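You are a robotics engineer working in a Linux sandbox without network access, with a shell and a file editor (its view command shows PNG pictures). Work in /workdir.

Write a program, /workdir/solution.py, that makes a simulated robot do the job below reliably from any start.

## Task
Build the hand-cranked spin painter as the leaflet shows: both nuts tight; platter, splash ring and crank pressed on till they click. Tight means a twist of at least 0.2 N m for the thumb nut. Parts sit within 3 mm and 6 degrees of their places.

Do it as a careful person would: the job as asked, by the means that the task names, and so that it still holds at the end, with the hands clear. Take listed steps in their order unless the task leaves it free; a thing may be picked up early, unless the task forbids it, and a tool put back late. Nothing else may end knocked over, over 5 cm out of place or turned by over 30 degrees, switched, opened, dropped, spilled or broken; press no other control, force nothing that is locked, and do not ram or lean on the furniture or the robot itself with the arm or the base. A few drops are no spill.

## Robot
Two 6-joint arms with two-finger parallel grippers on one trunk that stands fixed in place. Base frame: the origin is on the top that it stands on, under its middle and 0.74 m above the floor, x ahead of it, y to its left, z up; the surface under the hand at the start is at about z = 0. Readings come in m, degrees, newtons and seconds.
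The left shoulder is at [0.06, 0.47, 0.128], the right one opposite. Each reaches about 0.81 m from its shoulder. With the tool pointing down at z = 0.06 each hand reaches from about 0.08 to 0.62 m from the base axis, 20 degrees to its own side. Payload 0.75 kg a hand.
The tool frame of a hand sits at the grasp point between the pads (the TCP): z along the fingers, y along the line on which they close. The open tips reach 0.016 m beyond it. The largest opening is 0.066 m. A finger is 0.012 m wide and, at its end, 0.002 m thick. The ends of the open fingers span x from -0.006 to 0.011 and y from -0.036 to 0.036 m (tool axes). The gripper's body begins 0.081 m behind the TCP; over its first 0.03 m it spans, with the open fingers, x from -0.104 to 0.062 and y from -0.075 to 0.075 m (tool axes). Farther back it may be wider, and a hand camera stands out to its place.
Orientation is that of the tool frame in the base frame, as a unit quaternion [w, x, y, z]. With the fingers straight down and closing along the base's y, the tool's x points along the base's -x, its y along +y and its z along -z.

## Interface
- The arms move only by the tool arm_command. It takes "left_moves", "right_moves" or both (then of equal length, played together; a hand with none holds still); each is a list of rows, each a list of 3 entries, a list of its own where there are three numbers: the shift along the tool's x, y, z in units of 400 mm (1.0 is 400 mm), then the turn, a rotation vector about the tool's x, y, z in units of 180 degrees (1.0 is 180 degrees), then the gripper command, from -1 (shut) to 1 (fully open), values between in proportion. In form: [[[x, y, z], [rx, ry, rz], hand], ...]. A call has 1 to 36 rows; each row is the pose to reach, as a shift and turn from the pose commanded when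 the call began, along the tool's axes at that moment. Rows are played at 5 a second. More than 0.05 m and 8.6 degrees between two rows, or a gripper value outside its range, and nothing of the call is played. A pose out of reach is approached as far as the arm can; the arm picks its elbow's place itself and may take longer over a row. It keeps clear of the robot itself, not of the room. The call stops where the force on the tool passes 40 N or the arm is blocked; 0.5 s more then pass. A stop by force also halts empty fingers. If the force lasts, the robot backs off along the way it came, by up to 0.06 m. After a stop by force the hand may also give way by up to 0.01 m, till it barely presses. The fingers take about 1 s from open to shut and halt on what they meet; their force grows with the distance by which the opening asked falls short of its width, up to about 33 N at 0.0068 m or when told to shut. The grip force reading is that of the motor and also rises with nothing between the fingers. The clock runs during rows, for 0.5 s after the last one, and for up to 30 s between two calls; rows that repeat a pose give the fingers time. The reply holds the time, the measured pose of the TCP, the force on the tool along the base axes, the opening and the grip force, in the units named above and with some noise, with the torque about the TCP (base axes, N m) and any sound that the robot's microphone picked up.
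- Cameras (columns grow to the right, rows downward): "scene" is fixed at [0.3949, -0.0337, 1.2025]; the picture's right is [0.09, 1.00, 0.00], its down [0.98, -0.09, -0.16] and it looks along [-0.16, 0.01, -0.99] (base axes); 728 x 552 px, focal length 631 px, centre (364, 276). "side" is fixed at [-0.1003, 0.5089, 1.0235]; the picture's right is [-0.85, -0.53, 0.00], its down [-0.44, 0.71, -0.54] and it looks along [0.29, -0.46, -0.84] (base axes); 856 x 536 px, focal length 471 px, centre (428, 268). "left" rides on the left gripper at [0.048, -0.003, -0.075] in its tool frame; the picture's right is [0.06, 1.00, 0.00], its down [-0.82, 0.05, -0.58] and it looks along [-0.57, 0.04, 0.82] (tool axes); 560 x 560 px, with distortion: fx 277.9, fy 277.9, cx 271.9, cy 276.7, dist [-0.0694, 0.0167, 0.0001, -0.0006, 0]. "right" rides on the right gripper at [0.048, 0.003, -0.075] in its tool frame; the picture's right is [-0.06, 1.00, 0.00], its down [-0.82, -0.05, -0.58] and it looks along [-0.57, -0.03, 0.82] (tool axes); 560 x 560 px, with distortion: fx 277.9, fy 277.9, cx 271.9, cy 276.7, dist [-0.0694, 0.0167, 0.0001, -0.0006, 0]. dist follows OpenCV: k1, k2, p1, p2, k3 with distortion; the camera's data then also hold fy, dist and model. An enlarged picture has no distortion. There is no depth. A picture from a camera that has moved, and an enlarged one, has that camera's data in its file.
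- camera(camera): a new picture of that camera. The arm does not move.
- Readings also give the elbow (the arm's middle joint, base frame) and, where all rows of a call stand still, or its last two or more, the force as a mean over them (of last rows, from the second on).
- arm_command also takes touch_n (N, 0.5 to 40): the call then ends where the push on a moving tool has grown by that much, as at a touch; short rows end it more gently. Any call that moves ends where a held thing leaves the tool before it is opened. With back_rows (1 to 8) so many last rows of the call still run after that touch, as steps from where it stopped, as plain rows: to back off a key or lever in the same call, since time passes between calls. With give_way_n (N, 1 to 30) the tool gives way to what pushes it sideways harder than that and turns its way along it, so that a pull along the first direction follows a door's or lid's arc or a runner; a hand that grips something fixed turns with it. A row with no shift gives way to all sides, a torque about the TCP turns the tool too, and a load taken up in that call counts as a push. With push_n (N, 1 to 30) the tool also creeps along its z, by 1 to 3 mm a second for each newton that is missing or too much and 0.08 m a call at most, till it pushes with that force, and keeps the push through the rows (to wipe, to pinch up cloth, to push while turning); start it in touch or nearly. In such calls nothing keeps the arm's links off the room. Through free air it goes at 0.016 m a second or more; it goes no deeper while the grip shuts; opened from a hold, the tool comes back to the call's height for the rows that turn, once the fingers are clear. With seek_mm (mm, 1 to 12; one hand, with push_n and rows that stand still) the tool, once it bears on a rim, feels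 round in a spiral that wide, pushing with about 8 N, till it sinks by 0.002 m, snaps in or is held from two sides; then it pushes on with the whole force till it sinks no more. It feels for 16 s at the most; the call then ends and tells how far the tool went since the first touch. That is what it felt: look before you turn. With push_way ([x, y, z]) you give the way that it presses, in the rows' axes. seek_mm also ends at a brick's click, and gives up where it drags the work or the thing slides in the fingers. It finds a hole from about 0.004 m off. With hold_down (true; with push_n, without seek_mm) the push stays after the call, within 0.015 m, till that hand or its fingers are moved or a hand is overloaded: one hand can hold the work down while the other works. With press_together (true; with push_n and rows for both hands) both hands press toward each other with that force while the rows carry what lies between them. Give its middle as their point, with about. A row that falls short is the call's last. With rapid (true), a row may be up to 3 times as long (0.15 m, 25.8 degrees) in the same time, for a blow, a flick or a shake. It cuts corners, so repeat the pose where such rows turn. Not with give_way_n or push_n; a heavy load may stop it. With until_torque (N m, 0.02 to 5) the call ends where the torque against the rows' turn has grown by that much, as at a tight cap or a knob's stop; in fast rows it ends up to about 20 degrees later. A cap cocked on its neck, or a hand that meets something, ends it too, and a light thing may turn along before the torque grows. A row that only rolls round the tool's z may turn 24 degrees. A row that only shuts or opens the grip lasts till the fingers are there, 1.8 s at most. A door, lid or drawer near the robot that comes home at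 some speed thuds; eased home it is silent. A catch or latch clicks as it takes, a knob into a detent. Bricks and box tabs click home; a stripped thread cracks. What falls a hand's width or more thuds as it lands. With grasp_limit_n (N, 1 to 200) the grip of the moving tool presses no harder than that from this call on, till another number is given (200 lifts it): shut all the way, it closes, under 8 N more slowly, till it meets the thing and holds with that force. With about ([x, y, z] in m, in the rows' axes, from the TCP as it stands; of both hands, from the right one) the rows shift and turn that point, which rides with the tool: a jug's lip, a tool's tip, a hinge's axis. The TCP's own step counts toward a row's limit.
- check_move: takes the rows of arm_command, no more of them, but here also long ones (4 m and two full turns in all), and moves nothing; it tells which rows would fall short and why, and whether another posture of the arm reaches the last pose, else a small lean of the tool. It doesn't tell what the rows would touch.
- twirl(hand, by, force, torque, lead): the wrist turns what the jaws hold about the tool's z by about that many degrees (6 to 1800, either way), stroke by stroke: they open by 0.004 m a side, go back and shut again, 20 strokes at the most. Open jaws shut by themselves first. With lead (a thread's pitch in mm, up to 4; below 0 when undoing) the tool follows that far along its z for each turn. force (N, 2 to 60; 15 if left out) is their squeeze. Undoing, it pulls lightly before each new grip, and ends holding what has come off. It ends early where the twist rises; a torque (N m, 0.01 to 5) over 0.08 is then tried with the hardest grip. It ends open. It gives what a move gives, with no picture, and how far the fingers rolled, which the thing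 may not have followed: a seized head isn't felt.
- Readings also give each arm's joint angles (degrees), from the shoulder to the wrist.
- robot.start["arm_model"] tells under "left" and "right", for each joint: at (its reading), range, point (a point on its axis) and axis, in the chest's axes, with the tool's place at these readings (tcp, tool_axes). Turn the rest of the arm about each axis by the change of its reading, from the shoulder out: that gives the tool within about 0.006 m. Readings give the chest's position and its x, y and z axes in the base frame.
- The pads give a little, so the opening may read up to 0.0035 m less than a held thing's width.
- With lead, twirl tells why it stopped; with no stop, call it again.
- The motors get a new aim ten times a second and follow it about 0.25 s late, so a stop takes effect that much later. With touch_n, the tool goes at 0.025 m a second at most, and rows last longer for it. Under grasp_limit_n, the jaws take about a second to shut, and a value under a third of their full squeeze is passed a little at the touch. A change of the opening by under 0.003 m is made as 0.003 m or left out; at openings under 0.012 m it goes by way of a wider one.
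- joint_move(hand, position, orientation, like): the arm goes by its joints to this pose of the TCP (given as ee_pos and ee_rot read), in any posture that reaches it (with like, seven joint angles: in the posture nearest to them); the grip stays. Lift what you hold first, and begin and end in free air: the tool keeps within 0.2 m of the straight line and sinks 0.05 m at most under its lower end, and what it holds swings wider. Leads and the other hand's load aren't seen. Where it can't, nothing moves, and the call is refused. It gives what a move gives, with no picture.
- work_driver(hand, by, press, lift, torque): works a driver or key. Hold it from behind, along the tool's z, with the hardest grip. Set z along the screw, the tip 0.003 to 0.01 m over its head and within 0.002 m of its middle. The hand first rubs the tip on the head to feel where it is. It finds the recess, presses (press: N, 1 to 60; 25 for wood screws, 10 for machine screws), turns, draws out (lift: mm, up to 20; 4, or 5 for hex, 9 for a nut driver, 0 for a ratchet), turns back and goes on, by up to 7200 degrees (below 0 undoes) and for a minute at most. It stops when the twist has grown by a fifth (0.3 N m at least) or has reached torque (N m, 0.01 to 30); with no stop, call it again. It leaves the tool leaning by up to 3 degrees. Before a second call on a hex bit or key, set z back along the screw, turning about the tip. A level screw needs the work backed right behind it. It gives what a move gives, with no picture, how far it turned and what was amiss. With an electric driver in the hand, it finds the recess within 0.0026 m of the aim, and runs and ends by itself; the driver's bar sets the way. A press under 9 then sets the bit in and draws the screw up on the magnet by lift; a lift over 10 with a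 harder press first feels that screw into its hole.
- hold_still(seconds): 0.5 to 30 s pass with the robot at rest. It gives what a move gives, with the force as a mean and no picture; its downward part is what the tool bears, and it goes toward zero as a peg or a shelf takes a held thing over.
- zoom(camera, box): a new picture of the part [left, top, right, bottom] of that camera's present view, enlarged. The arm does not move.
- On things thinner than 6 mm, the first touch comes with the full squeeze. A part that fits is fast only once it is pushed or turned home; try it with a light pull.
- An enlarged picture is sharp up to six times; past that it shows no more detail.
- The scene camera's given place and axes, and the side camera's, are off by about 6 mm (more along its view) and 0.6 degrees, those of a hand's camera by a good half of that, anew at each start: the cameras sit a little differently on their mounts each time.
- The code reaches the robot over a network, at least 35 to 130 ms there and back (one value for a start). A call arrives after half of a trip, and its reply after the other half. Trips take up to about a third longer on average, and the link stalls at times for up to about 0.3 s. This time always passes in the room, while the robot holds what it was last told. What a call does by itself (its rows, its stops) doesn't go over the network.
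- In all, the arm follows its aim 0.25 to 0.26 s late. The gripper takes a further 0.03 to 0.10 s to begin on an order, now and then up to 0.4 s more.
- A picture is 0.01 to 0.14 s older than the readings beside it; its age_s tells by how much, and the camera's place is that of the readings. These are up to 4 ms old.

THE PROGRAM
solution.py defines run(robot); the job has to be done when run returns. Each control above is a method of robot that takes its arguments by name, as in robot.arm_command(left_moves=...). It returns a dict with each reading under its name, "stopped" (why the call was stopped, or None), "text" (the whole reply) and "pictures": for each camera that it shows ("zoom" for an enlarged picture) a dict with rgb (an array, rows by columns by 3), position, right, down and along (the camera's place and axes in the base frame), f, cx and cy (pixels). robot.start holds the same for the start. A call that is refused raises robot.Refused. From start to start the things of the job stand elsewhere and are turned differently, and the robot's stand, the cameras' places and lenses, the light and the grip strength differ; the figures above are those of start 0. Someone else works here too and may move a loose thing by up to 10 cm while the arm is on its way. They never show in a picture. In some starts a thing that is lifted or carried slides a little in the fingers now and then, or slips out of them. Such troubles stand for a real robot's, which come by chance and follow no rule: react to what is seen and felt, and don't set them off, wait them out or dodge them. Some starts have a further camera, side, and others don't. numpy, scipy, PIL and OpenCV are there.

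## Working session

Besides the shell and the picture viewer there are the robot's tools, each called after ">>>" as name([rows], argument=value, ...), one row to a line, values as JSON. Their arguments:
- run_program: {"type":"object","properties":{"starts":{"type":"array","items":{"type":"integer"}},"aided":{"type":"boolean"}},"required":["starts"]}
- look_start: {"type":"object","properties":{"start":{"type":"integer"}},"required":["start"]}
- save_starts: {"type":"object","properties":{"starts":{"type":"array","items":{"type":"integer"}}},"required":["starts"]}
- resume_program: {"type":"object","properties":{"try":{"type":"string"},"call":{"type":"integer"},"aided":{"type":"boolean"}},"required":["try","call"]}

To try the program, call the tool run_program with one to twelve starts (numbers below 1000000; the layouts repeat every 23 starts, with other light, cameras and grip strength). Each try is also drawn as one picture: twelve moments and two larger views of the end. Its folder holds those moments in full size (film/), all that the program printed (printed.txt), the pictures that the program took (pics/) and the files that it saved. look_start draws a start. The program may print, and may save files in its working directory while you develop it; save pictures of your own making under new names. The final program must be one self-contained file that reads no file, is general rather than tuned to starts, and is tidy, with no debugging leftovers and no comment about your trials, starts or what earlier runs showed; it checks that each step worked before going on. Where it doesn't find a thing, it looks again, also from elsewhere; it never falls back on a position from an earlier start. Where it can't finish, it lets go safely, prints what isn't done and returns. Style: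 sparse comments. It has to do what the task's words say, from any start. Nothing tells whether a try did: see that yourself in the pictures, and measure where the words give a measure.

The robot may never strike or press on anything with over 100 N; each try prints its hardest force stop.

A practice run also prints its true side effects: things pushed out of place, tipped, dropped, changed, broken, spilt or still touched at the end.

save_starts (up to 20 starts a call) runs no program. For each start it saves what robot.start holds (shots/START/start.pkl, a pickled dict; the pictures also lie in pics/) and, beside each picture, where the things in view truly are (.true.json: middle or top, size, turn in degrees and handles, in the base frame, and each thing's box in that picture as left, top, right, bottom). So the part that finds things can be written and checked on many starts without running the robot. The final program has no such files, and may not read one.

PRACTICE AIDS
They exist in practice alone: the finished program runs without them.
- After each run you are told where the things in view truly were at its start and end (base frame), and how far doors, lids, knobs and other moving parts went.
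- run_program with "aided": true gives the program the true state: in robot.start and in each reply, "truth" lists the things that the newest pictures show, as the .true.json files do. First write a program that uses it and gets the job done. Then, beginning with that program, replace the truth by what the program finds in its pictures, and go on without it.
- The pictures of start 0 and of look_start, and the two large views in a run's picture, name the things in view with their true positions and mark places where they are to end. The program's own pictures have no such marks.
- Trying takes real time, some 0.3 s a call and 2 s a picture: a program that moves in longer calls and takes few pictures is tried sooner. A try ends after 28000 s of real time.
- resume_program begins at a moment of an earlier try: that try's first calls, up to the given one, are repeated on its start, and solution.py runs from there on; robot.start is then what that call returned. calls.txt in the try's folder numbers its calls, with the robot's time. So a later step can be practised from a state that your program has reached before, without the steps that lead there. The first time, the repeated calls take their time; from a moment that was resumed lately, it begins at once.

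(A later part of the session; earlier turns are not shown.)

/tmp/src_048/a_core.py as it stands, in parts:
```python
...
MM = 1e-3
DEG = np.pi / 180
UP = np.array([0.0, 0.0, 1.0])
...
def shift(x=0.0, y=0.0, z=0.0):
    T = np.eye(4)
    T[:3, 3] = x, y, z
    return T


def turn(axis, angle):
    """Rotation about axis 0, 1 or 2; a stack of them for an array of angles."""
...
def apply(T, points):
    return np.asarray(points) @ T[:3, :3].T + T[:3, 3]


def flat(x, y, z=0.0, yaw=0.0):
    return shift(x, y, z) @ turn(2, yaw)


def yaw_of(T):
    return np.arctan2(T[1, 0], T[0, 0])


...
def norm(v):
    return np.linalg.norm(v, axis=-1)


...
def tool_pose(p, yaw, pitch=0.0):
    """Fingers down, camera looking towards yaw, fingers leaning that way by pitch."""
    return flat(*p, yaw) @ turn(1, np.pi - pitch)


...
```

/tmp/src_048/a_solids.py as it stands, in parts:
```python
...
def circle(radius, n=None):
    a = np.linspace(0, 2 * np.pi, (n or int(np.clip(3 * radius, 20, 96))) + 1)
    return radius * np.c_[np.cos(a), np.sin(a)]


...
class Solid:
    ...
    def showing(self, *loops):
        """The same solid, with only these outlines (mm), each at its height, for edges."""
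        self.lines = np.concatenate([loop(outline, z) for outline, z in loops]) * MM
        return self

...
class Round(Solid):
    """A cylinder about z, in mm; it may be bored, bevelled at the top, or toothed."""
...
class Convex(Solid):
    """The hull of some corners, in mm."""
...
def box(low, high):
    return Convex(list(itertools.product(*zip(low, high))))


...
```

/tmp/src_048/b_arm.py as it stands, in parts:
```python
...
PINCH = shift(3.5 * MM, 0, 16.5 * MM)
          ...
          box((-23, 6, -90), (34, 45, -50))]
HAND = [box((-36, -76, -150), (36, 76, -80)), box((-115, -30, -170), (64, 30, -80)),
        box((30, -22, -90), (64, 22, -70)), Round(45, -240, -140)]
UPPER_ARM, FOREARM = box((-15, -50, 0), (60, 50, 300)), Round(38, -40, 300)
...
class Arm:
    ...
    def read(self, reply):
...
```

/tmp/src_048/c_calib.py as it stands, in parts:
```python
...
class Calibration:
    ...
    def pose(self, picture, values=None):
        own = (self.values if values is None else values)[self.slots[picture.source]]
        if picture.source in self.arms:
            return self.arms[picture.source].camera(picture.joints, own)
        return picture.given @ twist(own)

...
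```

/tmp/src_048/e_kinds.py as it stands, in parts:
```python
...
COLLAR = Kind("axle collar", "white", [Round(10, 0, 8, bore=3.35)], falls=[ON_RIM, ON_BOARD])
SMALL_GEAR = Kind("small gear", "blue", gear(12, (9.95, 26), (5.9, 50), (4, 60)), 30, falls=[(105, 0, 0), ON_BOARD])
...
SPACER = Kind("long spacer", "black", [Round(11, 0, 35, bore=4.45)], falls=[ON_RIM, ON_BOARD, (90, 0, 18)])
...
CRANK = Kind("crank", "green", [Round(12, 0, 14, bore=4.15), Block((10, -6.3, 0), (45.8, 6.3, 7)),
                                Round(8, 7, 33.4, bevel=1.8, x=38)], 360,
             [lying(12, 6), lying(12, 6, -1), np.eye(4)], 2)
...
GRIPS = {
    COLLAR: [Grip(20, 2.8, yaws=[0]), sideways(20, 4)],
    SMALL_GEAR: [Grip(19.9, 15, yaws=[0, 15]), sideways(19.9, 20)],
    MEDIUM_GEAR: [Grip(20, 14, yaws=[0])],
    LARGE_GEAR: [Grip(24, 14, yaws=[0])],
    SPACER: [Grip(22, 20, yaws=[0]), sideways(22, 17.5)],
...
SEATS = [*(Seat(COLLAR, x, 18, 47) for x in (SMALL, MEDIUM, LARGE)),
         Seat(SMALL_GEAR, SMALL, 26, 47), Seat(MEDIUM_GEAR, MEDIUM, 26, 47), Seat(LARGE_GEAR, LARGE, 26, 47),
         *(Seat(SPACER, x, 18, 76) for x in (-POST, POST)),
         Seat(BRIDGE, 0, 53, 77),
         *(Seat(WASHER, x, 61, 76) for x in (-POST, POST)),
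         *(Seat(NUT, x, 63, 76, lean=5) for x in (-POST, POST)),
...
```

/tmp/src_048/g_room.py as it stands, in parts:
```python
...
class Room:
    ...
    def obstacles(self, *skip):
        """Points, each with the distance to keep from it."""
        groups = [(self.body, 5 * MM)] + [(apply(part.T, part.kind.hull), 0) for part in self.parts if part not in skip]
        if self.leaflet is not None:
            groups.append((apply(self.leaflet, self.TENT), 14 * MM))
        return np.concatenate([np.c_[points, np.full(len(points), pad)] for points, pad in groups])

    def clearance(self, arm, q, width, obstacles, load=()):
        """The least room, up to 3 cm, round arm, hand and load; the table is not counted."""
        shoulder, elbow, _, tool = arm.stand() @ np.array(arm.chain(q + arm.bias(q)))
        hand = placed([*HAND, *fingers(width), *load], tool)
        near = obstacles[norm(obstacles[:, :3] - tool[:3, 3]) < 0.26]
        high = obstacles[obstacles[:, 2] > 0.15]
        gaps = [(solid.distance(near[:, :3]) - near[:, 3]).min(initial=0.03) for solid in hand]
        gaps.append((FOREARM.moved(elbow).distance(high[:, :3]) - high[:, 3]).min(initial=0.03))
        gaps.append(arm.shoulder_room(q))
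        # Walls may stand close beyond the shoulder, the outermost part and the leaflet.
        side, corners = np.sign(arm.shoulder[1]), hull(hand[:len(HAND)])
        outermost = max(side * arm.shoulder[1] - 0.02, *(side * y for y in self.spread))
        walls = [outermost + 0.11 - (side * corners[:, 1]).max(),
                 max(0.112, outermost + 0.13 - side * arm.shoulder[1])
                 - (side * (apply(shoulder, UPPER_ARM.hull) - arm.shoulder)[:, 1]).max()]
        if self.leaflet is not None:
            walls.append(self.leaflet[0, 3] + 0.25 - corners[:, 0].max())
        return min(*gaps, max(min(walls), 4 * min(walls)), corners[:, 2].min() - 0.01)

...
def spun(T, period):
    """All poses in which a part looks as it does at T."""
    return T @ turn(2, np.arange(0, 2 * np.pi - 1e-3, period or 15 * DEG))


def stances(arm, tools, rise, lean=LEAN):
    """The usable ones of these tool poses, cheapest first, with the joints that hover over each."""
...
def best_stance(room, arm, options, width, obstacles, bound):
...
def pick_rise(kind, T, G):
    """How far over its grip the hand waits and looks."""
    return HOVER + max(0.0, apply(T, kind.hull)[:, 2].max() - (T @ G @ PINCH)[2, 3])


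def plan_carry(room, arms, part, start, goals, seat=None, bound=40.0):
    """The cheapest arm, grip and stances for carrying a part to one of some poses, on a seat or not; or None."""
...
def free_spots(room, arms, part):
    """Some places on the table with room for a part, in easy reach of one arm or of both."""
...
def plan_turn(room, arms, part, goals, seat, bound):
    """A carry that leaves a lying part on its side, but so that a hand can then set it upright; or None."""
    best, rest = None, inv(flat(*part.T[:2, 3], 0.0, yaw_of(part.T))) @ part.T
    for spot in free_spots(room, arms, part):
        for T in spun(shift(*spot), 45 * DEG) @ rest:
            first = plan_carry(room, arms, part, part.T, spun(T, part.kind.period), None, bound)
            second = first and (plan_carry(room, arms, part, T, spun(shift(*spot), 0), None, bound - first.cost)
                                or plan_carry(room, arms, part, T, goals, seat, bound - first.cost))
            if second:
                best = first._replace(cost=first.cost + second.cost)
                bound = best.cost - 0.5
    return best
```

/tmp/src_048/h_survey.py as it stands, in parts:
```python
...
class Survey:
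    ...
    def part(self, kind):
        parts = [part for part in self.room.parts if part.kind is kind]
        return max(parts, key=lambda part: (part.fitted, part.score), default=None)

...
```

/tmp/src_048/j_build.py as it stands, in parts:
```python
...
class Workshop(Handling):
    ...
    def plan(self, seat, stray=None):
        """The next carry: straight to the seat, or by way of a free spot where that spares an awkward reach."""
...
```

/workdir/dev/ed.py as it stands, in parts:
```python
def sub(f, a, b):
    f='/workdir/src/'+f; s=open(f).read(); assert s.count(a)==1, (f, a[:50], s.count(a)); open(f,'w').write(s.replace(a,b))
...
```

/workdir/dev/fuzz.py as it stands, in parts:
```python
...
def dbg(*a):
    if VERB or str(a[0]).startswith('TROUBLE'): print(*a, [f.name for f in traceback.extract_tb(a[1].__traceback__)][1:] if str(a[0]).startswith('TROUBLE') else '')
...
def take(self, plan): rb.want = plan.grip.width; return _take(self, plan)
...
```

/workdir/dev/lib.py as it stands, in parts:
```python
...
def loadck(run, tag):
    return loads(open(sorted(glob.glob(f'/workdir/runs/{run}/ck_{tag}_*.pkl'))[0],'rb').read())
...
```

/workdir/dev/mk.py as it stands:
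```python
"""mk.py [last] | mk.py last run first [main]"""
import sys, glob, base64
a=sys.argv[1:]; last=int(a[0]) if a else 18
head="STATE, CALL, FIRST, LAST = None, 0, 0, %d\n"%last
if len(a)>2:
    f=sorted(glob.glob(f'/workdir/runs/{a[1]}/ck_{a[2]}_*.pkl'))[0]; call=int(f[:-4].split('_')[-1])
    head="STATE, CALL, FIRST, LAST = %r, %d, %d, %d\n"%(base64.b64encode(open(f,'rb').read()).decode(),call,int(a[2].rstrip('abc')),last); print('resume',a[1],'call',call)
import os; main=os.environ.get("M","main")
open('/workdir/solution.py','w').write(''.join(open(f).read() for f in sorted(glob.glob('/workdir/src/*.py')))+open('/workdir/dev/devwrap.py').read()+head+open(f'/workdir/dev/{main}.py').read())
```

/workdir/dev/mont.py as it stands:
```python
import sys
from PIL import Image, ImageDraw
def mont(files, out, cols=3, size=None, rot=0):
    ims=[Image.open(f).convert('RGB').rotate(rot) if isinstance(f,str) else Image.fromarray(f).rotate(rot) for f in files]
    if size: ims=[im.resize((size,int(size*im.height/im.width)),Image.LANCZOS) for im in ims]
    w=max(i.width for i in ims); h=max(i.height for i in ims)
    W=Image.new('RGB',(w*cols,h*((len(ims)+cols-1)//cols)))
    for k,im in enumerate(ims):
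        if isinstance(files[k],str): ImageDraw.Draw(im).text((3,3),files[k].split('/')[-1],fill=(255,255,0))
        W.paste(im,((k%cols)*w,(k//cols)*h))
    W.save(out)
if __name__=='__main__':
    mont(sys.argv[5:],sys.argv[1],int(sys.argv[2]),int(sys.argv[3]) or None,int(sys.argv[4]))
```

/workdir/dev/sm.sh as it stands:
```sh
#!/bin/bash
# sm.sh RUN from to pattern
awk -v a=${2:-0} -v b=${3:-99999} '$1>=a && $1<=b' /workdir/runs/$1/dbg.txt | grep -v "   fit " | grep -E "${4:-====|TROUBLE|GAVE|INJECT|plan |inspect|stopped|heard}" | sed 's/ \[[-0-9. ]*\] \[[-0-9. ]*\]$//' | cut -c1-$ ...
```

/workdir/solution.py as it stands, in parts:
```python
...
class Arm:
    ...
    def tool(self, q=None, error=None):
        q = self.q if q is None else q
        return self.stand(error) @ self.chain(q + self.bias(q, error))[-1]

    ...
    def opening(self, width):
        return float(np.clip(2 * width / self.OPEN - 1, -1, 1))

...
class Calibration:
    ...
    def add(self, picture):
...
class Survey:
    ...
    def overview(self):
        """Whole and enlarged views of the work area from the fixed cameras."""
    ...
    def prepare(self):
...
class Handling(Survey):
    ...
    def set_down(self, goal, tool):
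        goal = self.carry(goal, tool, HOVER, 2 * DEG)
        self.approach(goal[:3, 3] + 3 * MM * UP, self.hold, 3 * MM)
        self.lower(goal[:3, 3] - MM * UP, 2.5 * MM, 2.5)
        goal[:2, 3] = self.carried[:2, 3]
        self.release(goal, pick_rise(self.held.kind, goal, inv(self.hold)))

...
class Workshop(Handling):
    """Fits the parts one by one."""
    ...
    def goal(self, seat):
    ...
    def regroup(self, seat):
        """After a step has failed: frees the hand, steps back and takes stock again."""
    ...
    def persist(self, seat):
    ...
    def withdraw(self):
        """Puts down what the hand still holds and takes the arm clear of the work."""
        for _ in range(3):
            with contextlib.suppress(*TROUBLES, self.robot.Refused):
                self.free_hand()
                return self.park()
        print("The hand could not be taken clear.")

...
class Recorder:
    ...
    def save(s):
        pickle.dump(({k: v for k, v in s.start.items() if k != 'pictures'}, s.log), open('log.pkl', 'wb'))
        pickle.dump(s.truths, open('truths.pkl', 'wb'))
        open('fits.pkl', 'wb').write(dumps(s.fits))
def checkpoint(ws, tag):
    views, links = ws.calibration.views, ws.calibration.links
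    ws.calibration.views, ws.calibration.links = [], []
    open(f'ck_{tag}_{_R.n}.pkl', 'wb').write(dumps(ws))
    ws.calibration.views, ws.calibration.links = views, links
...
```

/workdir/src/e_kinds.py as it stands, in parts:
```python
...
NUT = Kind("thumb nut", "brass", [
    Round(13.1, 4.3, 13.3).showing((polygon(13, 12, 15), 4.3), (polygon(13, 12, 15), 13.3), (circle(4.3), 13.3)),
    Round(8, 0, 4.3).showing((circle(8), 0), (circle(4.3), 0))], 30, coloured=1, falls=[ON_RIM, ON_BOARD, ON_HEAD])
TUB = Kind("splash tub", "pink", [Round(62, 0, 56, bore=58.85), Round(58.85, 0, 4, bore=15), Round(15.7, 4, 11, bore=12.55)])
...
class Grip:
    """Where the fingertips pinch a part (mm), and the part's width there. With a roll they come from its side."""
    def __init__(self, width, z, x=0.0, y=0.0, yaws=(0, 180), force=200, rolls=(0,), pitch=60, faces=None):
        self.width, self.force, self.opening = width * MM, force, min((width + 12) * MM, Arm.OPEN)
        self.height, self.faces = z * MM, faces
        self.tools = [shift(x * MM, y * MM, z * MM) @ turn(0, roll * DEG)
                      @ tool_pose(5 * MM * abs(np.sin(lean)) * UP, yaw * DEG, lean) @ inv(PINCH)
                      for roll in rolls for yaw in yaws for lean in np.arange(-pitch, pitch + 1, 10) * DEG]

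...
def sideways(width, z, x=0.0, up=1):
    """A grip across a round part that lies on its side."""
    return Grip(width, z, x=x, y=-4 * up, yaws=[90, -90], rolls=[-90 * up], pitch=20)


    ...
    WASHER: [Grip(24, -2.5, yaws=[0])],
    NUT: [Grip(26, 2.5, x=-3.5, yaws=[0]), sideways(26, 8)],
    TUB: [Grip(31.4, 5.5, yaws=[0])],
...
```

View /workdir/v/f.png

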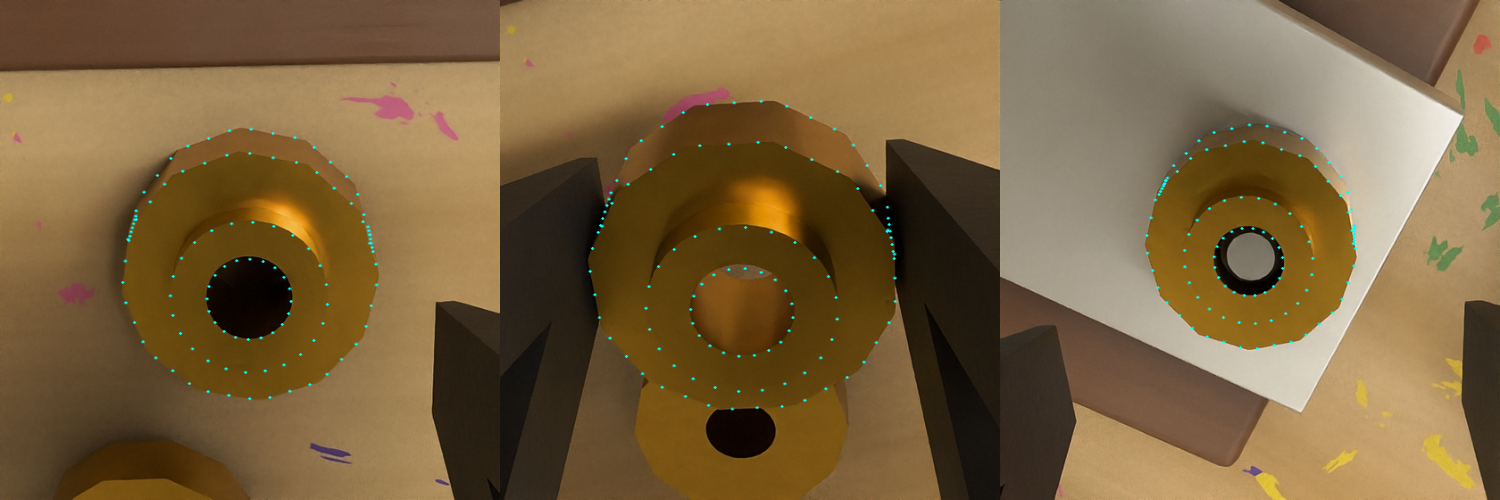

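```bash
cd /workdir/dev; cat > /tmp/p.py <<'E'
from ed import *
sub('e_kinds.py','''showing((circle(8), 0), (circle(4.3), 0))]''','''showing((circle(8), 0.3), (circle(4.3), 0.3))]''')
sub('e_kinds.py','''        self.tools = [shift(x * MM, y * MM, z * MM) @ turn(0, roll * DEG)
                      @ tool_pose(5 * MM * abs(np.sin(lean)) * UP, yaw * DEG, lean) @ inv(PINCH)
''','''        self.tools = [shift(x * MM, y * MM, z * MM) @ turn(0, roll * DEG) @ turn(2, yaw * DEG)
                      @ tool_pose((4 * MM * np.sin(lean), 0, 5 * MM * abs(np.sin(lean))), 0, lean) @ inv(PINCH)
''')
sub('e_kinds.py','''    NUT: [Grip(26, 2.5, x=-3.5, yaws=[0]), sideways(26, 8)],''','''    NUT: [Grip(26, 2.5, x=-3.5, yaws=[0], pitch=0), Grip(26, 3, yaws=[0]), Grip(26, 10.5, yaws=[0], rolls=[180]),
          sideways(26, 8)],''')
sub('g_room.py','''            groups.append((apply(self.leaflet, self.TENT), 14 * MM))''','''            groups.append((apply(self.leaflet, self.TENT), np.minimum(0.17 * self.TENT[:, 2], 14 * MM)))''')
sub('g_room.py','''    """A carry that leaves a lying part on its side, but so that a hand can then set it upright; or None."""
    best, rest = None, inv(flat(*part.T[:2, 3], 0.0, yaw_of(part.T))) @ part.T
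''','''    """A carry that leaves a fallen part on its side, and so that a hand can then set it upright; or None."""
    best, rest = None, inv(flat(*part.T[:2, 3], 0.0, yaw_of(part.T))) @ part.T
    if part.T[2, 2] < -0.9:
        rest = part.kind.falls[0]
''')
E
PYTHONPATH=. python /tmp/p.py; cd ..; time python dev/z2.py 048_start53 11 12
```

```text
thumb nut 0 ['FAIL', 'FAIL', 'FAIL', 'FAIL', 'FAIL', 'FAIL'] 67s
thumb nut 1 ['FAIL', 'FAIL', 'FAIL', '6+4>0+1', '3+1>0+1', '1+1'] 16s
thumb nut 2 ['FAIL', 'FAIL', 'FAIL', 'FAIL', 'FAIL', 'FAIL'] 41s
thumb nut 0 ['FAIL', 'FAIL', 'FAIL', 'FAIL', 'FAIL', 'FAIL'] 48s
thumb nut 1 ['2+1>0+1', '3+1>0+1', '2+1', 'FAIL', '2+1>0+1', '12+8>0+1'] 13s
thumb nut 2 ['FAIL', 'FAIL', 'FAIL', 'FAIL', 'FAIL', 'FAIL'] 118s
real	5m3.482s
user	5m3.453s
sys	0m0.036s
```

```bash
cd /workdir; cat > /tmp/t3.py <<'E'
exec(open('/workdir/dev/lib.py').read())
ws=loadck('048_start53','11'); room=ws.room
for p in room.parts: print(p.kind.name,pose(p.T),p.fitted,round(p.score,2))
print(pose(room.leaflet))
part=[p for p in room.parts if p.kind is NUT][0]
for fi in (0,2):
  for yaw in (0,1,2):
    T=flat(0.3,-0.3,0,yaw)@NUT.falls[fi]
    for gi,g in enumerate(GRIPS[NUT]):
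        n=[len(stances(ws.arms['right'],spun(T,NUT.period)@G,0.03)) for G in g.tools]
        print(fi,yaw,gi,n)
E
python /tmp/t3.py
```

```text
Traceback (most recent call last):
  File "/tmp/t3.py", line 1, in <module>
    exec(open('/workdir/dev/lib.py').read())
    ~~~~^^^^^^^^^^^^^^^^^^^^^^^^^^^^^^^^^^^^
  File "<string>", line 13, in <module>
ModuleNotFoundError: No module named 'mont'
```

```bash
cd /workdir; PYTHONPATH=dev python /tmp/t3.py
```

```text
Traceback (most recent call last):
  File "/tmp/t3.py", line 1, in <module>
    exec(open('/workdir/dev/lib.py').read())
    ~~~~^^^^^^^^^^^^^^^^^^^^^^^^^^^^^^^^^^^^
  File "<string>", line 3, in <module>
  File "/workdir/src/a_core.py", line 13, in <module>
    import cv2
ModuleNotFoundError: No module named 'cv2'
```

```bash
cd /workdir; echo $PYTHONPATH; sed -i '1i import sys; sys.path.insert(0,"/workdir/dev")' /tmp/t3.py; python /tmp/t3.py
```

```text
splash ring [412.2 130.6 0.0 | 0.0 tilt 0.0] False 1.46
splash tub [224.3 91.2 0.0 | 0.0 tilt 0.0] False 1.37
base [261.4 -185.4 0.0 | -85.3 tilt 0.0] True 1.1
platter [197.9 231.3 0.0 | 5.0 tilt 0.0] False 1.44
small blank canvas [157.4 342.3 0.0 | 75.3 tilt 0.0] False 1.47
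thumb nut [482.5 -197.0 0.0 | -3.6 tilt 0.0] False 1.33
thumb nut [480.9 -146.3 0.0 | 0.4 tilt 0.0] False 1.27
crank [499.8 -553.3 12.0 | 13.1 tilt 90.0] False 0.98
washer rest [486.4 -292.2 0.0 | 87.3 tilt 0.0] False 0.73
small blank canvas [375.9 533.2 0.0 | 6.4 tilt 0.0] False 0.56
platter [443.1 523.9 0.0 | -13.5 tilt 0.0] False 0.48
platter [-38.4 27.2 0.0 | -6.1 tilt 0.0] False 0.42
bridge rest [421.1 -174.4 0.0 | -92.4 tilt 0.0] False 9.0
axle collar [256.2 -126.9 18.0 | -85.3 tilt 0.0] True 2.0
axle collar [259.9 -172.2 18.0 | -85.3 tilt 0.0] True 2.0
axle collar [266.6 -252.4 18.0 | -85.3 tilt 0.0] True 2.0
small gear [256.5 -126.8 26.0 | -84.6 tilt 0.0] True 2.0
medium gear [260.4 -171.9 26.0 | 100.8 tilt 0.0] True 2.0
large gear [266.8 -252.2 26.0 | 95.2 tilt 0.0] True 2.0
long spacer [250.0 -41.2 18.0 | -85.3 tilt 0.0] True 2.0
long spacer [273.5 -330.7 18.0 | -85.3 tilt 0.0] True 2.0
bridge plate [261.4 -185.3 53.0 | -85.2 tilt 0.0] True 2.0
washer [248.7 -41.6 61.0 | -85.3 tilt 0.0] True 2.0
washer [272.6 -330.2 61.0 | -85.3 tilt 0.0] True 2.0
[536.7 -124.1 0.0 | 1.8 tilt 0.0]
0 0 0 [0]
0 0 1 [1, 1, 1, 1, 0, 0, 0, 0, 0, 1, 1, 1, 1]
0 0 2 [1, 1, 1, 1, 0, 0, 0, 0, 0, 1, 1, 1, 1]
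0 0 3 [1, 1, 1, 1, 1, 1, 1, 1, 1, 1]
0 1 0 [0]
0 1 1 [0, 0, 0, 0, 0, 0, 0, 0, 0, 1, 1, 1, 1]
0 1 2 [1, 1, 1, 0, 0, 0, 0, 0, 0, 1, 1, 1, 1]
0 1 3 [1, 1, 1, 1, 1, 1, 1, 1, 1, 1]
0 2 0 [0]
0 2 1 [1, 1, 1, 1, 0, 0, 0, 0, 0, 1, 1, 1, 1]
0 2 2 [1, 1, 1, 1, 0, 0, 0, 0, 0, 1, 1, 1, 1]
0 2 3 [1, 1, 1, 1, 1, 1, 1, 1, 1, 1]
2 0 0 [0]
2 0 1 [0, 0, 0, 0, 0, 0, 0, 0, 0, 0, 0, 0, 0]
2 0 2 [11, 12, 11, 11, 12, 11, 11, 11, 11, 10, 9, 9, 8]
2 0 3 [0, 0, 0, 0, 0, 0, 0, 0, 0, 0]
2 1 0 [0]
2 1 1 [0, 0, 0, 0, 0, 0, 0, 0, 0, 0, 0, 0, 0]
2 1 2 [12, 12, 11, 11, 12, 12, 11, 11, 11, 9, 9, 9, 8]
2 1 3 [0, 0, 0, 0, 0, 0, 0, 0, 0, 0]
2 2 0 [0]
2 2 1 [0, 0, 0, 0, 0, 0, 0, 0, 0, 0, 0, 0, 0]
2 2 2 [12, 12, 11, 11, 12, 12, 12, 11, 10, 9, 9, 10, 8]
2 2 3 [0, 0, 0, 0, 0, 0, 0, 0, 0, 0]
```

```bash
cd /workdir; cat > /tmp/t3.py <<'E'
import sys; sys.path.insert(0,"/workdir/dev")
exec(open('/workdir/dev/lib.py').read())
ws=loadck('048_start53','11'); room=ws.room; room.tried=[]; arms=ws.arms.values()
nuts=[p for p in room.parts if p.kind is NUT]; part=nuts[0]; room.parts.remove(nuts[1])
spots=free_spots(room,arms,part); print(np.array(spots))
for fi in (0,2):
  for yaw in (0,1,2):
    T=flat(0.482,-0.197,0,yaw)@NUT.falls[fi]; part.T=T
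    arm=ws.arms['right']
    for gi,g in enumerate(GRIPS[NUT]):
        out=[]
        for G in g.tools:
            st=stances(arm,spun(T,NUT.period)@G,pick_rise(NUT,T,G)); b=st and best_stance(room,arm,st,g.opening,room.obstacles(part),80)
            out.append('%.0f'%b.cost if b else '-')
        print(fi,yaw,gi,' '.join(out))
for spot in spots[3:6]:
    for T in spun(shift(*spot),45*DEG)@NUT.falls[0]:
        p=plan_carry(room,arms,part,T,spun(shift(*spot),0),None,80); print('%.0f'%p.cost if p else '-',end=' ')
    print()
E
python /tmp/t3.py
```

```text
[[ 0.08  0.09]
 [ 0.38  0.27]
 [ 0.41  0.33]
 [ 0.08 -0.09]
 [ 0.12 -0.14]
 [ 0.12 -0.05]
 [ 0.11 -0.  ]
 [ 0.1  -0.06]
 [ 0.1   0.06]]
0 0 0 -
0 0 1 - - - - - - - - - - - - -
0 0 2 4 7 12 - - - - - - - - - 5
0 0 3 3 2 2 3 - - - - - 2
0 1 0 -
0 1 1 - - - - - - - - - - - - -
0 1 2 4 7 13 - - - - - - - - - 5
0 1 3 3 2 3 5 - - - - 0 2
0 2 0 -
0 2 1 5 8 12 - - - - - - - - - 4
0 2 2 - - - - - - - - - - - - -
0 2 3 - 2 0 1 2 2 1 0 1 -
2 0 0 -
2 0 1 - - - - - - - - - - - - -
2 0 2 - - - 4 2 0 0 0 2 4 7 13 -
2 0 3 - - - - - - - - - -
2 1 0 -
2 1 1 - - - - - - - - - - - - -
2 1 2 - - - 4 2 1 0 0 2 4 7 13 -
2 1 3 - - - - - - - - - -
2 2 0 -
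2 2 1 - - - - - - - - - - - - -
2 2 2 - - - 4 2 1 0 0 2 4 7 12 -
2 2 3 - - - - - - - - - -
- - - - - - - - 
- - - - - - - - 
- - - - - - - - 
```

```bash
cd /workdir; cat > /tmp/t4.py <<'E'
import sys; sys.path.insert(0,"/workdir/dev")
src=open('/workdir/dev/lib.py').read()
if len(sys.argv)>1: src=src.replace('/workdir/src/',sys.argv[1]+'/')
exec(src)
ws=loadck('048_start53','0'); room=ws.room; room.tried=[]; arm=ws.arms['right']; room.parts=[]
for kind in (COLLAR,SMALL_GEAR,SPACER,NUT,CRANK):
    for fi,rest in enumerate(kind.rests+kind.falls):
        if rest[2,3]>0.0175 and kind is not SMALL_GEAR: continue
        for gi,g in enumerate(GRIPS[kind]):
            out=[]
            for G in g.tools:
                tools=np.concatenate([spun(T,kind.period) for T in spun(shift(0.3,-0.3),45*DEG)@rest])@G
                st=stances(arm,tools,pick_rise(kind,rest,G))[:6]; b=st and best_stance(room,arm,st,g.opening,room.obstacles(),80)
                out.append('%2.0f'%b.cost if b else ' -')
            if len(out)==13: print(kind.name[:8],fi,gi,' '.join(out))
E
python /tmp/t4.py /tmp/src_048; echo; python /tmp/t4.py
```

```text
axle col 0 0  -  -  -  4  2  0  0  0  2  4  8 13  -
axle col 1 0  4  8 13  -  -  -  -  -  -  -  -  -  4
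long spa 0 0  -  -  7  4  2  0  0  0  2  4  8 12 19
long spa 1 0  4  8 13  -  -  -  -  -  -  -  -  -  4
thumb nu 0 0  -  -  -  4  2  0  0  0  2  4  8 13  -
thumb nu 1 0  4  8 13  -  -  -  -  -  -  -  -  8  4

axle col 0 0  -  -  -  4  2  0  0  0  2  4  8 13  -
axle col 1 0  4  8 13  -  -  -  -  -  -  -  -  -  4
long spa 0 0  -  -  7  4  2  0  0  0  2  4  8 12 19
long spa 1 0  4  8 13  -  -  -  -  -  -  -  -  -  4
thumb nu 0 1  -  -  -  4  2  0  0  0  2  4  8 13  -
thumb nu 0 2  -  -  -  -  -  -  -  -  -  -  -  -  -
thumb nu 1 1  4  8 13  -  -  -  -  -  -  -  -  -  4
thumb nu 1 2  4  8 13  -  -  -  -  -  -  -  -  -  4
thumb nu 3 1  -  -  -  -  -  -  -  -  -  -  -  -  -
thumb nu 3 2  -  -  -  4  2  0  0  0  2  4  8 13  -
```

```bash
cd /workdir/dev; cat > /tmp/p.py <<'E'
from ed import *
sub('b_arm.py','''HAND = [box((-36, -76, -150), (36, 76, -80)), box((-115, -30, -170), (64, 30, -80)),
        box((30, -22, -90), (64, 22, -70)), Round(45, -240, -140)]''','''HAND = [box((-36, -76, -150), (36, 76, -80)), box((30, -22, -90), (64, 22, -70)), Round(45, -240, -140),
        Convex([(x, y, z) for x, z in ((-105, -80), (-115, -111), (-115, -170), (64, -170), (64, -80)) for y in (-30, 30)])]''')
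sub('g_room.py','corners[:, 2].min() - 0.01)','corners[:, 2].min() - 7 * MM)')
E
PYTHONPATH=. python /tmp/p.py; cd ..; grep -n "HAND\[" src/*.py; python /tmp/t4.py;  time python dev/z2.py 048_start53 11
```

```text
axle col 0 0  -  -  9  4  2  0  0  0  2  4  8 13  -
axle col 1 0  4  8 13  -  -  -  -  -  -  -  -  8  4
long spa 0 0  -  -  7  4  2  0  0  0  2  4  8 12 18
long spa 1 0  4  8 13  -  -  -  -  -  -  -  -  8  4
thumb nu 0 1  -  -  9  4  2  0  0  0  2  4  8 13  -
thumb nu 0 2  -  -  -  -  -  -  -  -  -  -  -  -  -
thumb nu 1 1  4  8 13  -  -  -  -  -  -  -  -  7  4
thumb nu 1 2  4  8 13  -  -  -  -  -  -  -  -  7  4
thumb nu 3 1  -  -  -  -  -  -  -  -  -  -  -  -  -
thumb nu 3 2  -  -  9  4  2  0  0  0  2  4  8 13  -
thumb nut 0 ['0+1>8+12>0+1', '12+9>0+1', '12+9>0+1', '12+9>0+1', '8+12>0+1', '7+12>0+1'] 18s
thumb nut 1 ['FAIL', 'FAIL', 'FAIL', '6+4>0+1', '3+1>0+1', '1+1'] 17s
thumb nut 2 ['12+8>12+9>0+1', '12+8>12+9>0+1', '12+8>12+9>0+1', '12+8>12+9>0+1', '12+8>12+9>0+1', '12+8>12+9>0+1'] 52s
real	1m27.631s
user	1m27.515s
sys	0m0.036s
```

```bash
cd /workdir; cat > /tmp/t5.py <<'E'
import sys; sys.path.insert(0,"/workdir/dev")
exec(open('/workdir/dev/lib.py').read())
def trial(run,k,T,near):
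    ws=loadck(run,str(k)); ws.search=lambda *a:None; room=ws.room
    part=min([p for p in room.parts if p.kind is NUT and not p.fitted],key=lambda p:norm(p.T[:2,3]-near)); part.T=T; part.score=2.5
    for _ in range(4):
        room.tried=[]
        try: p=ws.plan(SEATS[k],part)
        except Failed as e: print('FAIL'); break
        if p.seat: break
        p.part.T=p.goal
    print()
trial('048_start53',11,flat(0.449,-0.182,0,0.1)@NUT.falls[2],(0.48,-0.146))
for x in (0.486,0.4995): trial('048_start48',12,flat(x,0.132,0,0.1),(0.47,0.05))
E
python /tmp/t5.py; dev/sm.sh 048_start56 0 2000 "TROUBLE|stopped|heard|reach" 200
```

```text
plan thumb nut [449.0 -182.0 13.3 | -174.3 tilt 180.0] relay [80.0 -90.0 13.1 | 36.7 tilt 90.0] right 43.5 13.3 8.2 [ 52.  22. 119. -96.  32. 127.] [107.  11. 132. -73.  35. -61.]
plan thumb nut [80.0 -90.0 13.1 | 36.7 tilt 90.0] relay [80.0 90.0 -0.0 | 75.0 tilt 0.0] left 21.5 11.8 8.9 [-73.  36.  92. -66.  47. 112.] [ -78.    6.  141. -101.   17.  -53.]
plan thumb nut [80.0 90.0 -0.0 | 75.0 tilt 0.0] direct right 0.8 0.0 0.8 [90. 50. 51. -4. 78. 14.] [68. 26. 82. -4. 71.  3.]

plan thumb nut [486.0 132.0 0.0 | 5.7 tilt 0.0] relay [140.0 90.0 -0.0 | -75.0 tilt 0.0] left 3.8 1.6 0.4 [-42.  40.  71.  11.  63. 128.] [-78.  24.  98.   2.  68.  -4.]
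plan thumb nut [140.0 90.0 -0.0 | -75.0 tilt 0.0] direct right 1.7 0.1 1.6 [80. 51. 49.  2. 82.  9.] [ 54.  18.  94.   3.  70. 114.]

plan thumb nut [499.5 132.0 0.0 | 5.7 tilt 0.0] relay [140.0 90.0 0.0 | -75.0 tilt 0.0] left 8.4 5.0 1.8 [-44.  38.  76.  21.  54. 120.] [-78.  31.  89.   1.  81.  -4.]
plan thumb nut [140.0 90.0 0.0 | -75.0 tilt 0.0] direct right 1.7 0.1 1.6 [80. 51. 49.  2. 82.  9.] [ 54.  18.  94.   3.  70. 114.]

 886    [arm_command] stopped in row 16 (left hand): the torque grew by the amount asked; the commanded pose is now the measured one
 907    [arm_command] left hand out of reach, approached as far as the arm can: row 1 (row 1: the arm would meet the robot's body; short by 0.01 m and 0.0 degrees)
 907 TROUBLE the arm fell short of a pose 
1094    [arm_command] stopped in row 12 (right hand): the torque grew by the amount asked; the commanded pose is now the measured one
1214    [arm_command] heard: snap
1232 TROUBLE the fingers missed the small blank canvas 
1340    [arm_command] heard: snap
1410    [arm_command] heard: snap
```

```bash
cd /workdir; dev/sm.sh 048_start56 898 925 "." 220 | grep -v approach | head -20; dev/sm.sh 048_start56 1218 1262 "." 200 | grep -v "approach\|lower" | head -24; grep -E "^ *(89[89]|90[0-9]) plan" runs/048_start56/dbg.txt
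```

```text
 900 tighten [0.   0.25 0.34 0.42] 0.0241
 904 check thumb nut (-0.09 -0.43 -0.80 | 0.00 0.00 14.11) 0.86 1.00 excess -0.8
 904 ==== seat 12 thumb nut real 1862 clock 930.1
 904 plan thumb nut [13.0 75.4 0.0 | 10.2 tilt 0.0] relay [290.0 -195.0 0.0 | -75.0 tilt 0.0] left 16.0 6.1 8.3
 906 inspect thumb nut [13.8 77.1 0.0 | 11.1 tilt 0.0] 0.67 0.79 0.67 1
 907 TROUBLE the arm fell short of a pose 
 912 find_work (0.83 -0.55 0.00 | 0.00 0.00 0.13) 0.68 0.68
 921 plan thumb nut [13.8 77.1 0.0 | 11.1 tilt 0.0] relay [80.0 60.0 -0.0 | 75.0 tilt 0.0] left 10.8 3.8 3.3
 923 inspect thumb nut [12.9 75.7 0.0 | 10.5 tilt 0.0] 0.81 1.00 0.81 20
1219 check platter (0.06 -0.35 -0.40 | -0.18 0.13 0.07) 0.66 0.98 excess -0.3
1219 ==== seat 15 small blank canvas real 2696 clock 1332.4
1219 plan small blank canvas [270.5 447.4 0.0 | 75.3 tilt 0.0] direct left 0.7 0.0 0.7
1222 sight (0.23 0.02 0.00 | 0.00 0.00 -0.15) 0.74
1224 inspect small blank canvas [281.3 447.5 0.0 | 74.1 tilt 0.0] 0.44 0.88 0.44 5
1231 grasp width 0.0 0.0498 6.4
1232 TROUBLE the fingers missed the small blank canvas 
1235 find_work (-0.17 -0.00 0.00 | 0.00 0.00 -0.06) 0.77 0.77
1244 plan small blank canvas [351.4 491.0 0.0 | 84.9 tilt 0.0] direct left 0.8 0.0 0.8
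1247 sight (-0.04 -0.77 0.00 | 0.00 0.00 -0.04) 0.72
1249 inspect small blank canvas [352.2 490.5 0.0 | 84.8 tilt 0.0] 0.73 1.00 0.73 5
1257 grasp width 0.0497 0.0498 9.8
1259 feel small blank canvas (0.67 -0.13 -0.56 | -0.01 -0.19 0.30) 0.74 width 0.0497
1259    carry (-168.51 -435.54 87.49 | 0.14 -0.74 2.23)
1261 feel small blank canvas (0.02 0.12 -0.23 | -0.61 -0.11 -0.23) 0.83 width 0.0497
1261    carry (1.62 1.50 -3.77 | -0.30 -0.02 0.41)
 904 plan thumb nut [13.0 75.4 0.0 | 10.2 tilt 0.0] relay [290.0 -195.0 0.0 | -75.0 tilt 0.0] left 16.0 6.1 8.3 [-110.   12.  123.   44.   38.  -95.] [-70.  63.  29.  -5.  57.   7.]
```

```bash
cd /workdir; for r in runs/0[34]*; do [ -f $r/dbg.txt ] || continue; grep -q INJECT $r/dbg.txt && continue; grep -B40 -E "left the tool|has left the fingers|thud" $r/dbg.txt | awk -v r=$(basename $r) '/====|plan /{s=$0} /grasp width/{g=$1} /left the tool|has left the fingers|thud/{print r, "grasp@"g, substr($0,1,90), "|", substr(s,1,60)}'; done | head -40; for r in runs/04[5-8]*; do echo $(basename $r) $(grep -c TROUBLE $r/dbg.txt) $(grep TROUBLE $r/dbg.txt | cut -d' ' -f3- | sed 's/TROUBLE//; s/the //g' | sort | uniq -c | awk '{$1=$1; printf "%s; ", $0}' | cut -c1-220); done
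```

```text
033_start6 grasp@131  132    [arm_command] stopped in row 3 (right hand): the held thing left the tool; the com |  121 plan axle collar [518.9 -461.6 0.0 | 0.0 tilt 0.0] dire
033_start6 grasp@131  132 TROUBLE the axle collar has left the fingers |  121 plan axle collar [518.9 -461.6 0.0 | 0.0 tilt 0.0] dire
035_start1 grasp@1119 1120    [arm_command] stopped in row 4 (left hand): the held thing left the tool; the comm | 1107 plan platter [407.9 459.8 0.0 | 68.7 tilt 0.0] direct l
035_start1 grasp@1119 1120 TROUBLE the platter has left the fingers | 1107 plan platter [407.9 459.8 0.0 | 68.7 tilt 0.0] direct l
046_start28 grasp@728  734    [arm_command] stopped in row 1 (right hand): the held thing left the tool; the com |  719 plan thumb nut [490.2 -10.4 0.0 | -1.7 tilt 0.0] relay 
046_start30 grasp@935  936    [arm_command] stopped in row 5 (right hand): the held thing left the tool; the com |  919 plan splash tub [220.1 88.5 0.0 | 0.0 tilt 0.0] direct 
046_start30 grasp@935  936 TROUBLE the splash tub has left the fingers  |  919 plan splash tub [220.1 88.5 0.0 | 0.0 tilt 0.0] direct 
047_start25 grasp@965  985    [arm_command] stopped in row 8 (left hand): the held thing left the tool; the comm |  953 plan thumb nut [155.0 104.4 0.0 | 105.0 tilt 0.0] direc
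048_start53 grasp@596  599    [arm_command] heard: thud | stopped in row 6 (right hand): the held thing left the |  583 plan thumb nut [480.9 -146.3 0.0 | 0.4 tilt 0.0] direct
048_start53 grasp@596 2109    [arm_command] stopped in row 1 (right hand): the held thing left the tool; the com |  583 plan thumb nut [480.9 -146.3 0.0 | 0.4 tilt 0.0] direct
045_start10 4 1 arm fell short of a pose; 1 long spacer was not where it had been seen; 2 thumb nut is not seen on its post;
045_start9 2 1 thumb nut is not seen on its post; 1 crank is not seen in fingers;
046_start11 0
046_start28 3 1 base was not where it had been seen; 1 hand met something on its way down; 1 splash tub does not go on;
046_start30 1 1 splash tub has left fingers;
046_start31 2 2 thumb nut was not where it had been seen;
047_start23 1 1 medium gear was not where it had been seen;
047_start24 1 1 fingers missed thumb nut;
047_start25 12 1 arm fell short of a pose; 1 axle collar does not go on; 1 axle collar was not where it had been seen; 1 part slipped out of fingers; 8 thumb nut was not where it had been seen;
047_start26 0
047_start27 1 1 splash ring was not where it had been seen;
047_start29 8 6 large gear is not found; 2 large gear is not found;
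048_start29 0
048_start48 8 2 fingers missed thumb nut; 5 no hand can bring thumb nut; 1 thumb nut was not where it had been seen;
048_start51 1 1 axle collar was not where it had been seen;
048_start53 10 1 part slipped out of fingers; 1 thumb nut is not fast; 1 thumb nut is not seen on its post; 1 part slipped out of fingers; 1 platter was not where it had been seen; 5 thumb nut is not fast;
048_start55 0
048_start56 2 1 arm fell short of a pose; 1 fingers missed small blank canvas;
```

```bash
cd /workdir/dev; cat > mainslip.py <<'E'

_SEAT, _PLAN, _WS, _LEFT = [None], {}, [None], [None]
_getattr = Recorder.__getattr__
def _slipattr(s, name):
    call = _getattr(s, name)
    if name != 'arm_command': return call
    def wrapped(**kw):
        ws = _WS[0]
        if not (ws and ws.held and _SEAT[0] in _PLAN): return call(**kw)
        key = [k for k in kw if k.endswith('_moves')][0]; rows = kw[key]
        if _PLAN[_SEAT[0]] >= len(rows):
            _PLAN[_SEAT[0]] -= len(rows); return call(**kw)
        k = _PLAN.pop(_SEAT[0]); wide = ws.active.opening(min(ws.active.width + 0.008, 0.066))
        rows = rows[:k] + [[a, b, wide] for a, b, _ in (rows[k:] + rows[-1:] * 2)[:3]]
        call(**{key: rows[-36:]})
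        r = call(**{key: [[[0, 0, 0], [0, 0, 0], wide]] * 4})
        if ws.active.tool(ws.active.q)[2, 3] > -1: r = call(**{key: [[[0, 0, 0], [0, 0, 0], -1.0]] * 3})
        ws.active.read(r); dbg('INJECT slip', ws.held.kind.name, pose(ws.carried), r[ws.active.side + '_grip_width'])
        return {**r, 'stopped': 'slip', 'text': 'the held thing left the tool'}
    return wrapped
Recorder.__getattr__ = _slipattr

def _flip(ws):
    room, arms = ws.room, ws.arms.values()
    part = max([p for p in room.parts if p.kind is NUT and not p.fitted], key=lambda p: p.score)
    for rest in (NUT.falls[0], NUT.falls[2]):
        plans = [plan_carry(room, arms, part, part.T, spun(T, NUT.period), None, 60) for spot in free_spots(room, arms, part)[::2]
                 for T in spun(shift(*spot), 45 * DEG) @ rest]
        plans = sorted(filter(None, plans), key=lambda p: p.cost)
        if rest is NUT.falls[0]:
            plans = [p for p in plans[:12] if plan_carry(room, arms, part, p.goal, spun(flat(*p.goal[:2, 3]) @ NUT.falls[2], 0), None, 40)]
        if not plans: return dbg('INJECT flip impossible')
        ws.take(plans[0]); ws.set_down(plans[0].goal, plans[0].place.tool)
    dbg('INJECT flipped', pose(part.T)); part.T = flat(*part.T[:2, 3]); ws.upset.add(NUT)

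def run(robot):
    seed = int(abs(robot.start['left_ee_pos'][0] * 1e4 + robot.start['right_ee_pos'][1] * 1e6 + robot.start['pictures']['scene']['f'] * 1e3))
    rng = np.random.default_rng(seed)
    robot = Recorder(robot); t = time.time(); k = -1
    if rng.random() < 0.4: robot.start = {**robot.start, "pictures": {k: v for k, v in robot.start["pictures"].items() if k != "side"}}
    for k in rng.choice(18, 7, replace=False): _PLAN[int(k)] = int(rng.integers(2, 22))
    dbg('INJECT plan', _PLAN, list(robot.start['pictures']))
    try:
        ws = _WS[0] = Workshop(robot); ws.prepare(); ws.ATTEMPTS = 6
        for p in ws.room.parts: dbg(p.kind.name, pose(p.T), round(p.score, 2))
        for k in range(18):
            if k == 12 and 11 not in _PLAN and FLIP:
                _SEAT[0] = None
                try: _flip(ws)
                except Failed as e: dbg('INJECT flip failed', e); ws.regroup(SEATS[k])
            _SEAT[0] = k
            checkpoint(ws, k); dbg('==== seat', k, SEATS[k].kind.name, 'real', round(time.time() - t), 'clock', robot.t)
            try: ws.persist(SEATS[k])
            except Failed:
                print('GAVE UP', k); dbg('GAVE UP'); ws.withdraw(); ws.tried_seat = None; checkpoint(ws, 'g%d' % k)
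                if k in (3, 4, 5, 8): raise
        checkpoint(ws, 18); ws.withdraw(); ws.overview(); print('done', robot.t, round(time.time() - t))
    except Exception:
        dbg(traceback.format_exc()); print(k, traceback.format_exc()[-80:]); checkpoint(ws, 'x')
    finally:
        robot.save()
FLIP = True
E
python names.py; M=mainslip python mk.py; python -c "
import ast;ast.parse(open('/workdir/solution.py').read())"; cd ..; timeout 500 python dev/fuzz.py 047_start26 0 1 0.02 | tail -5
```

```text
undefined set()
attrs set()
unused {'persistent_load', 'run', 'persistent_id'}
platter: the platter lies otherwise than it had seemed
seat 14 121 21
seat 15 35 22
seat 16 47 23
seat 17 60 25
```

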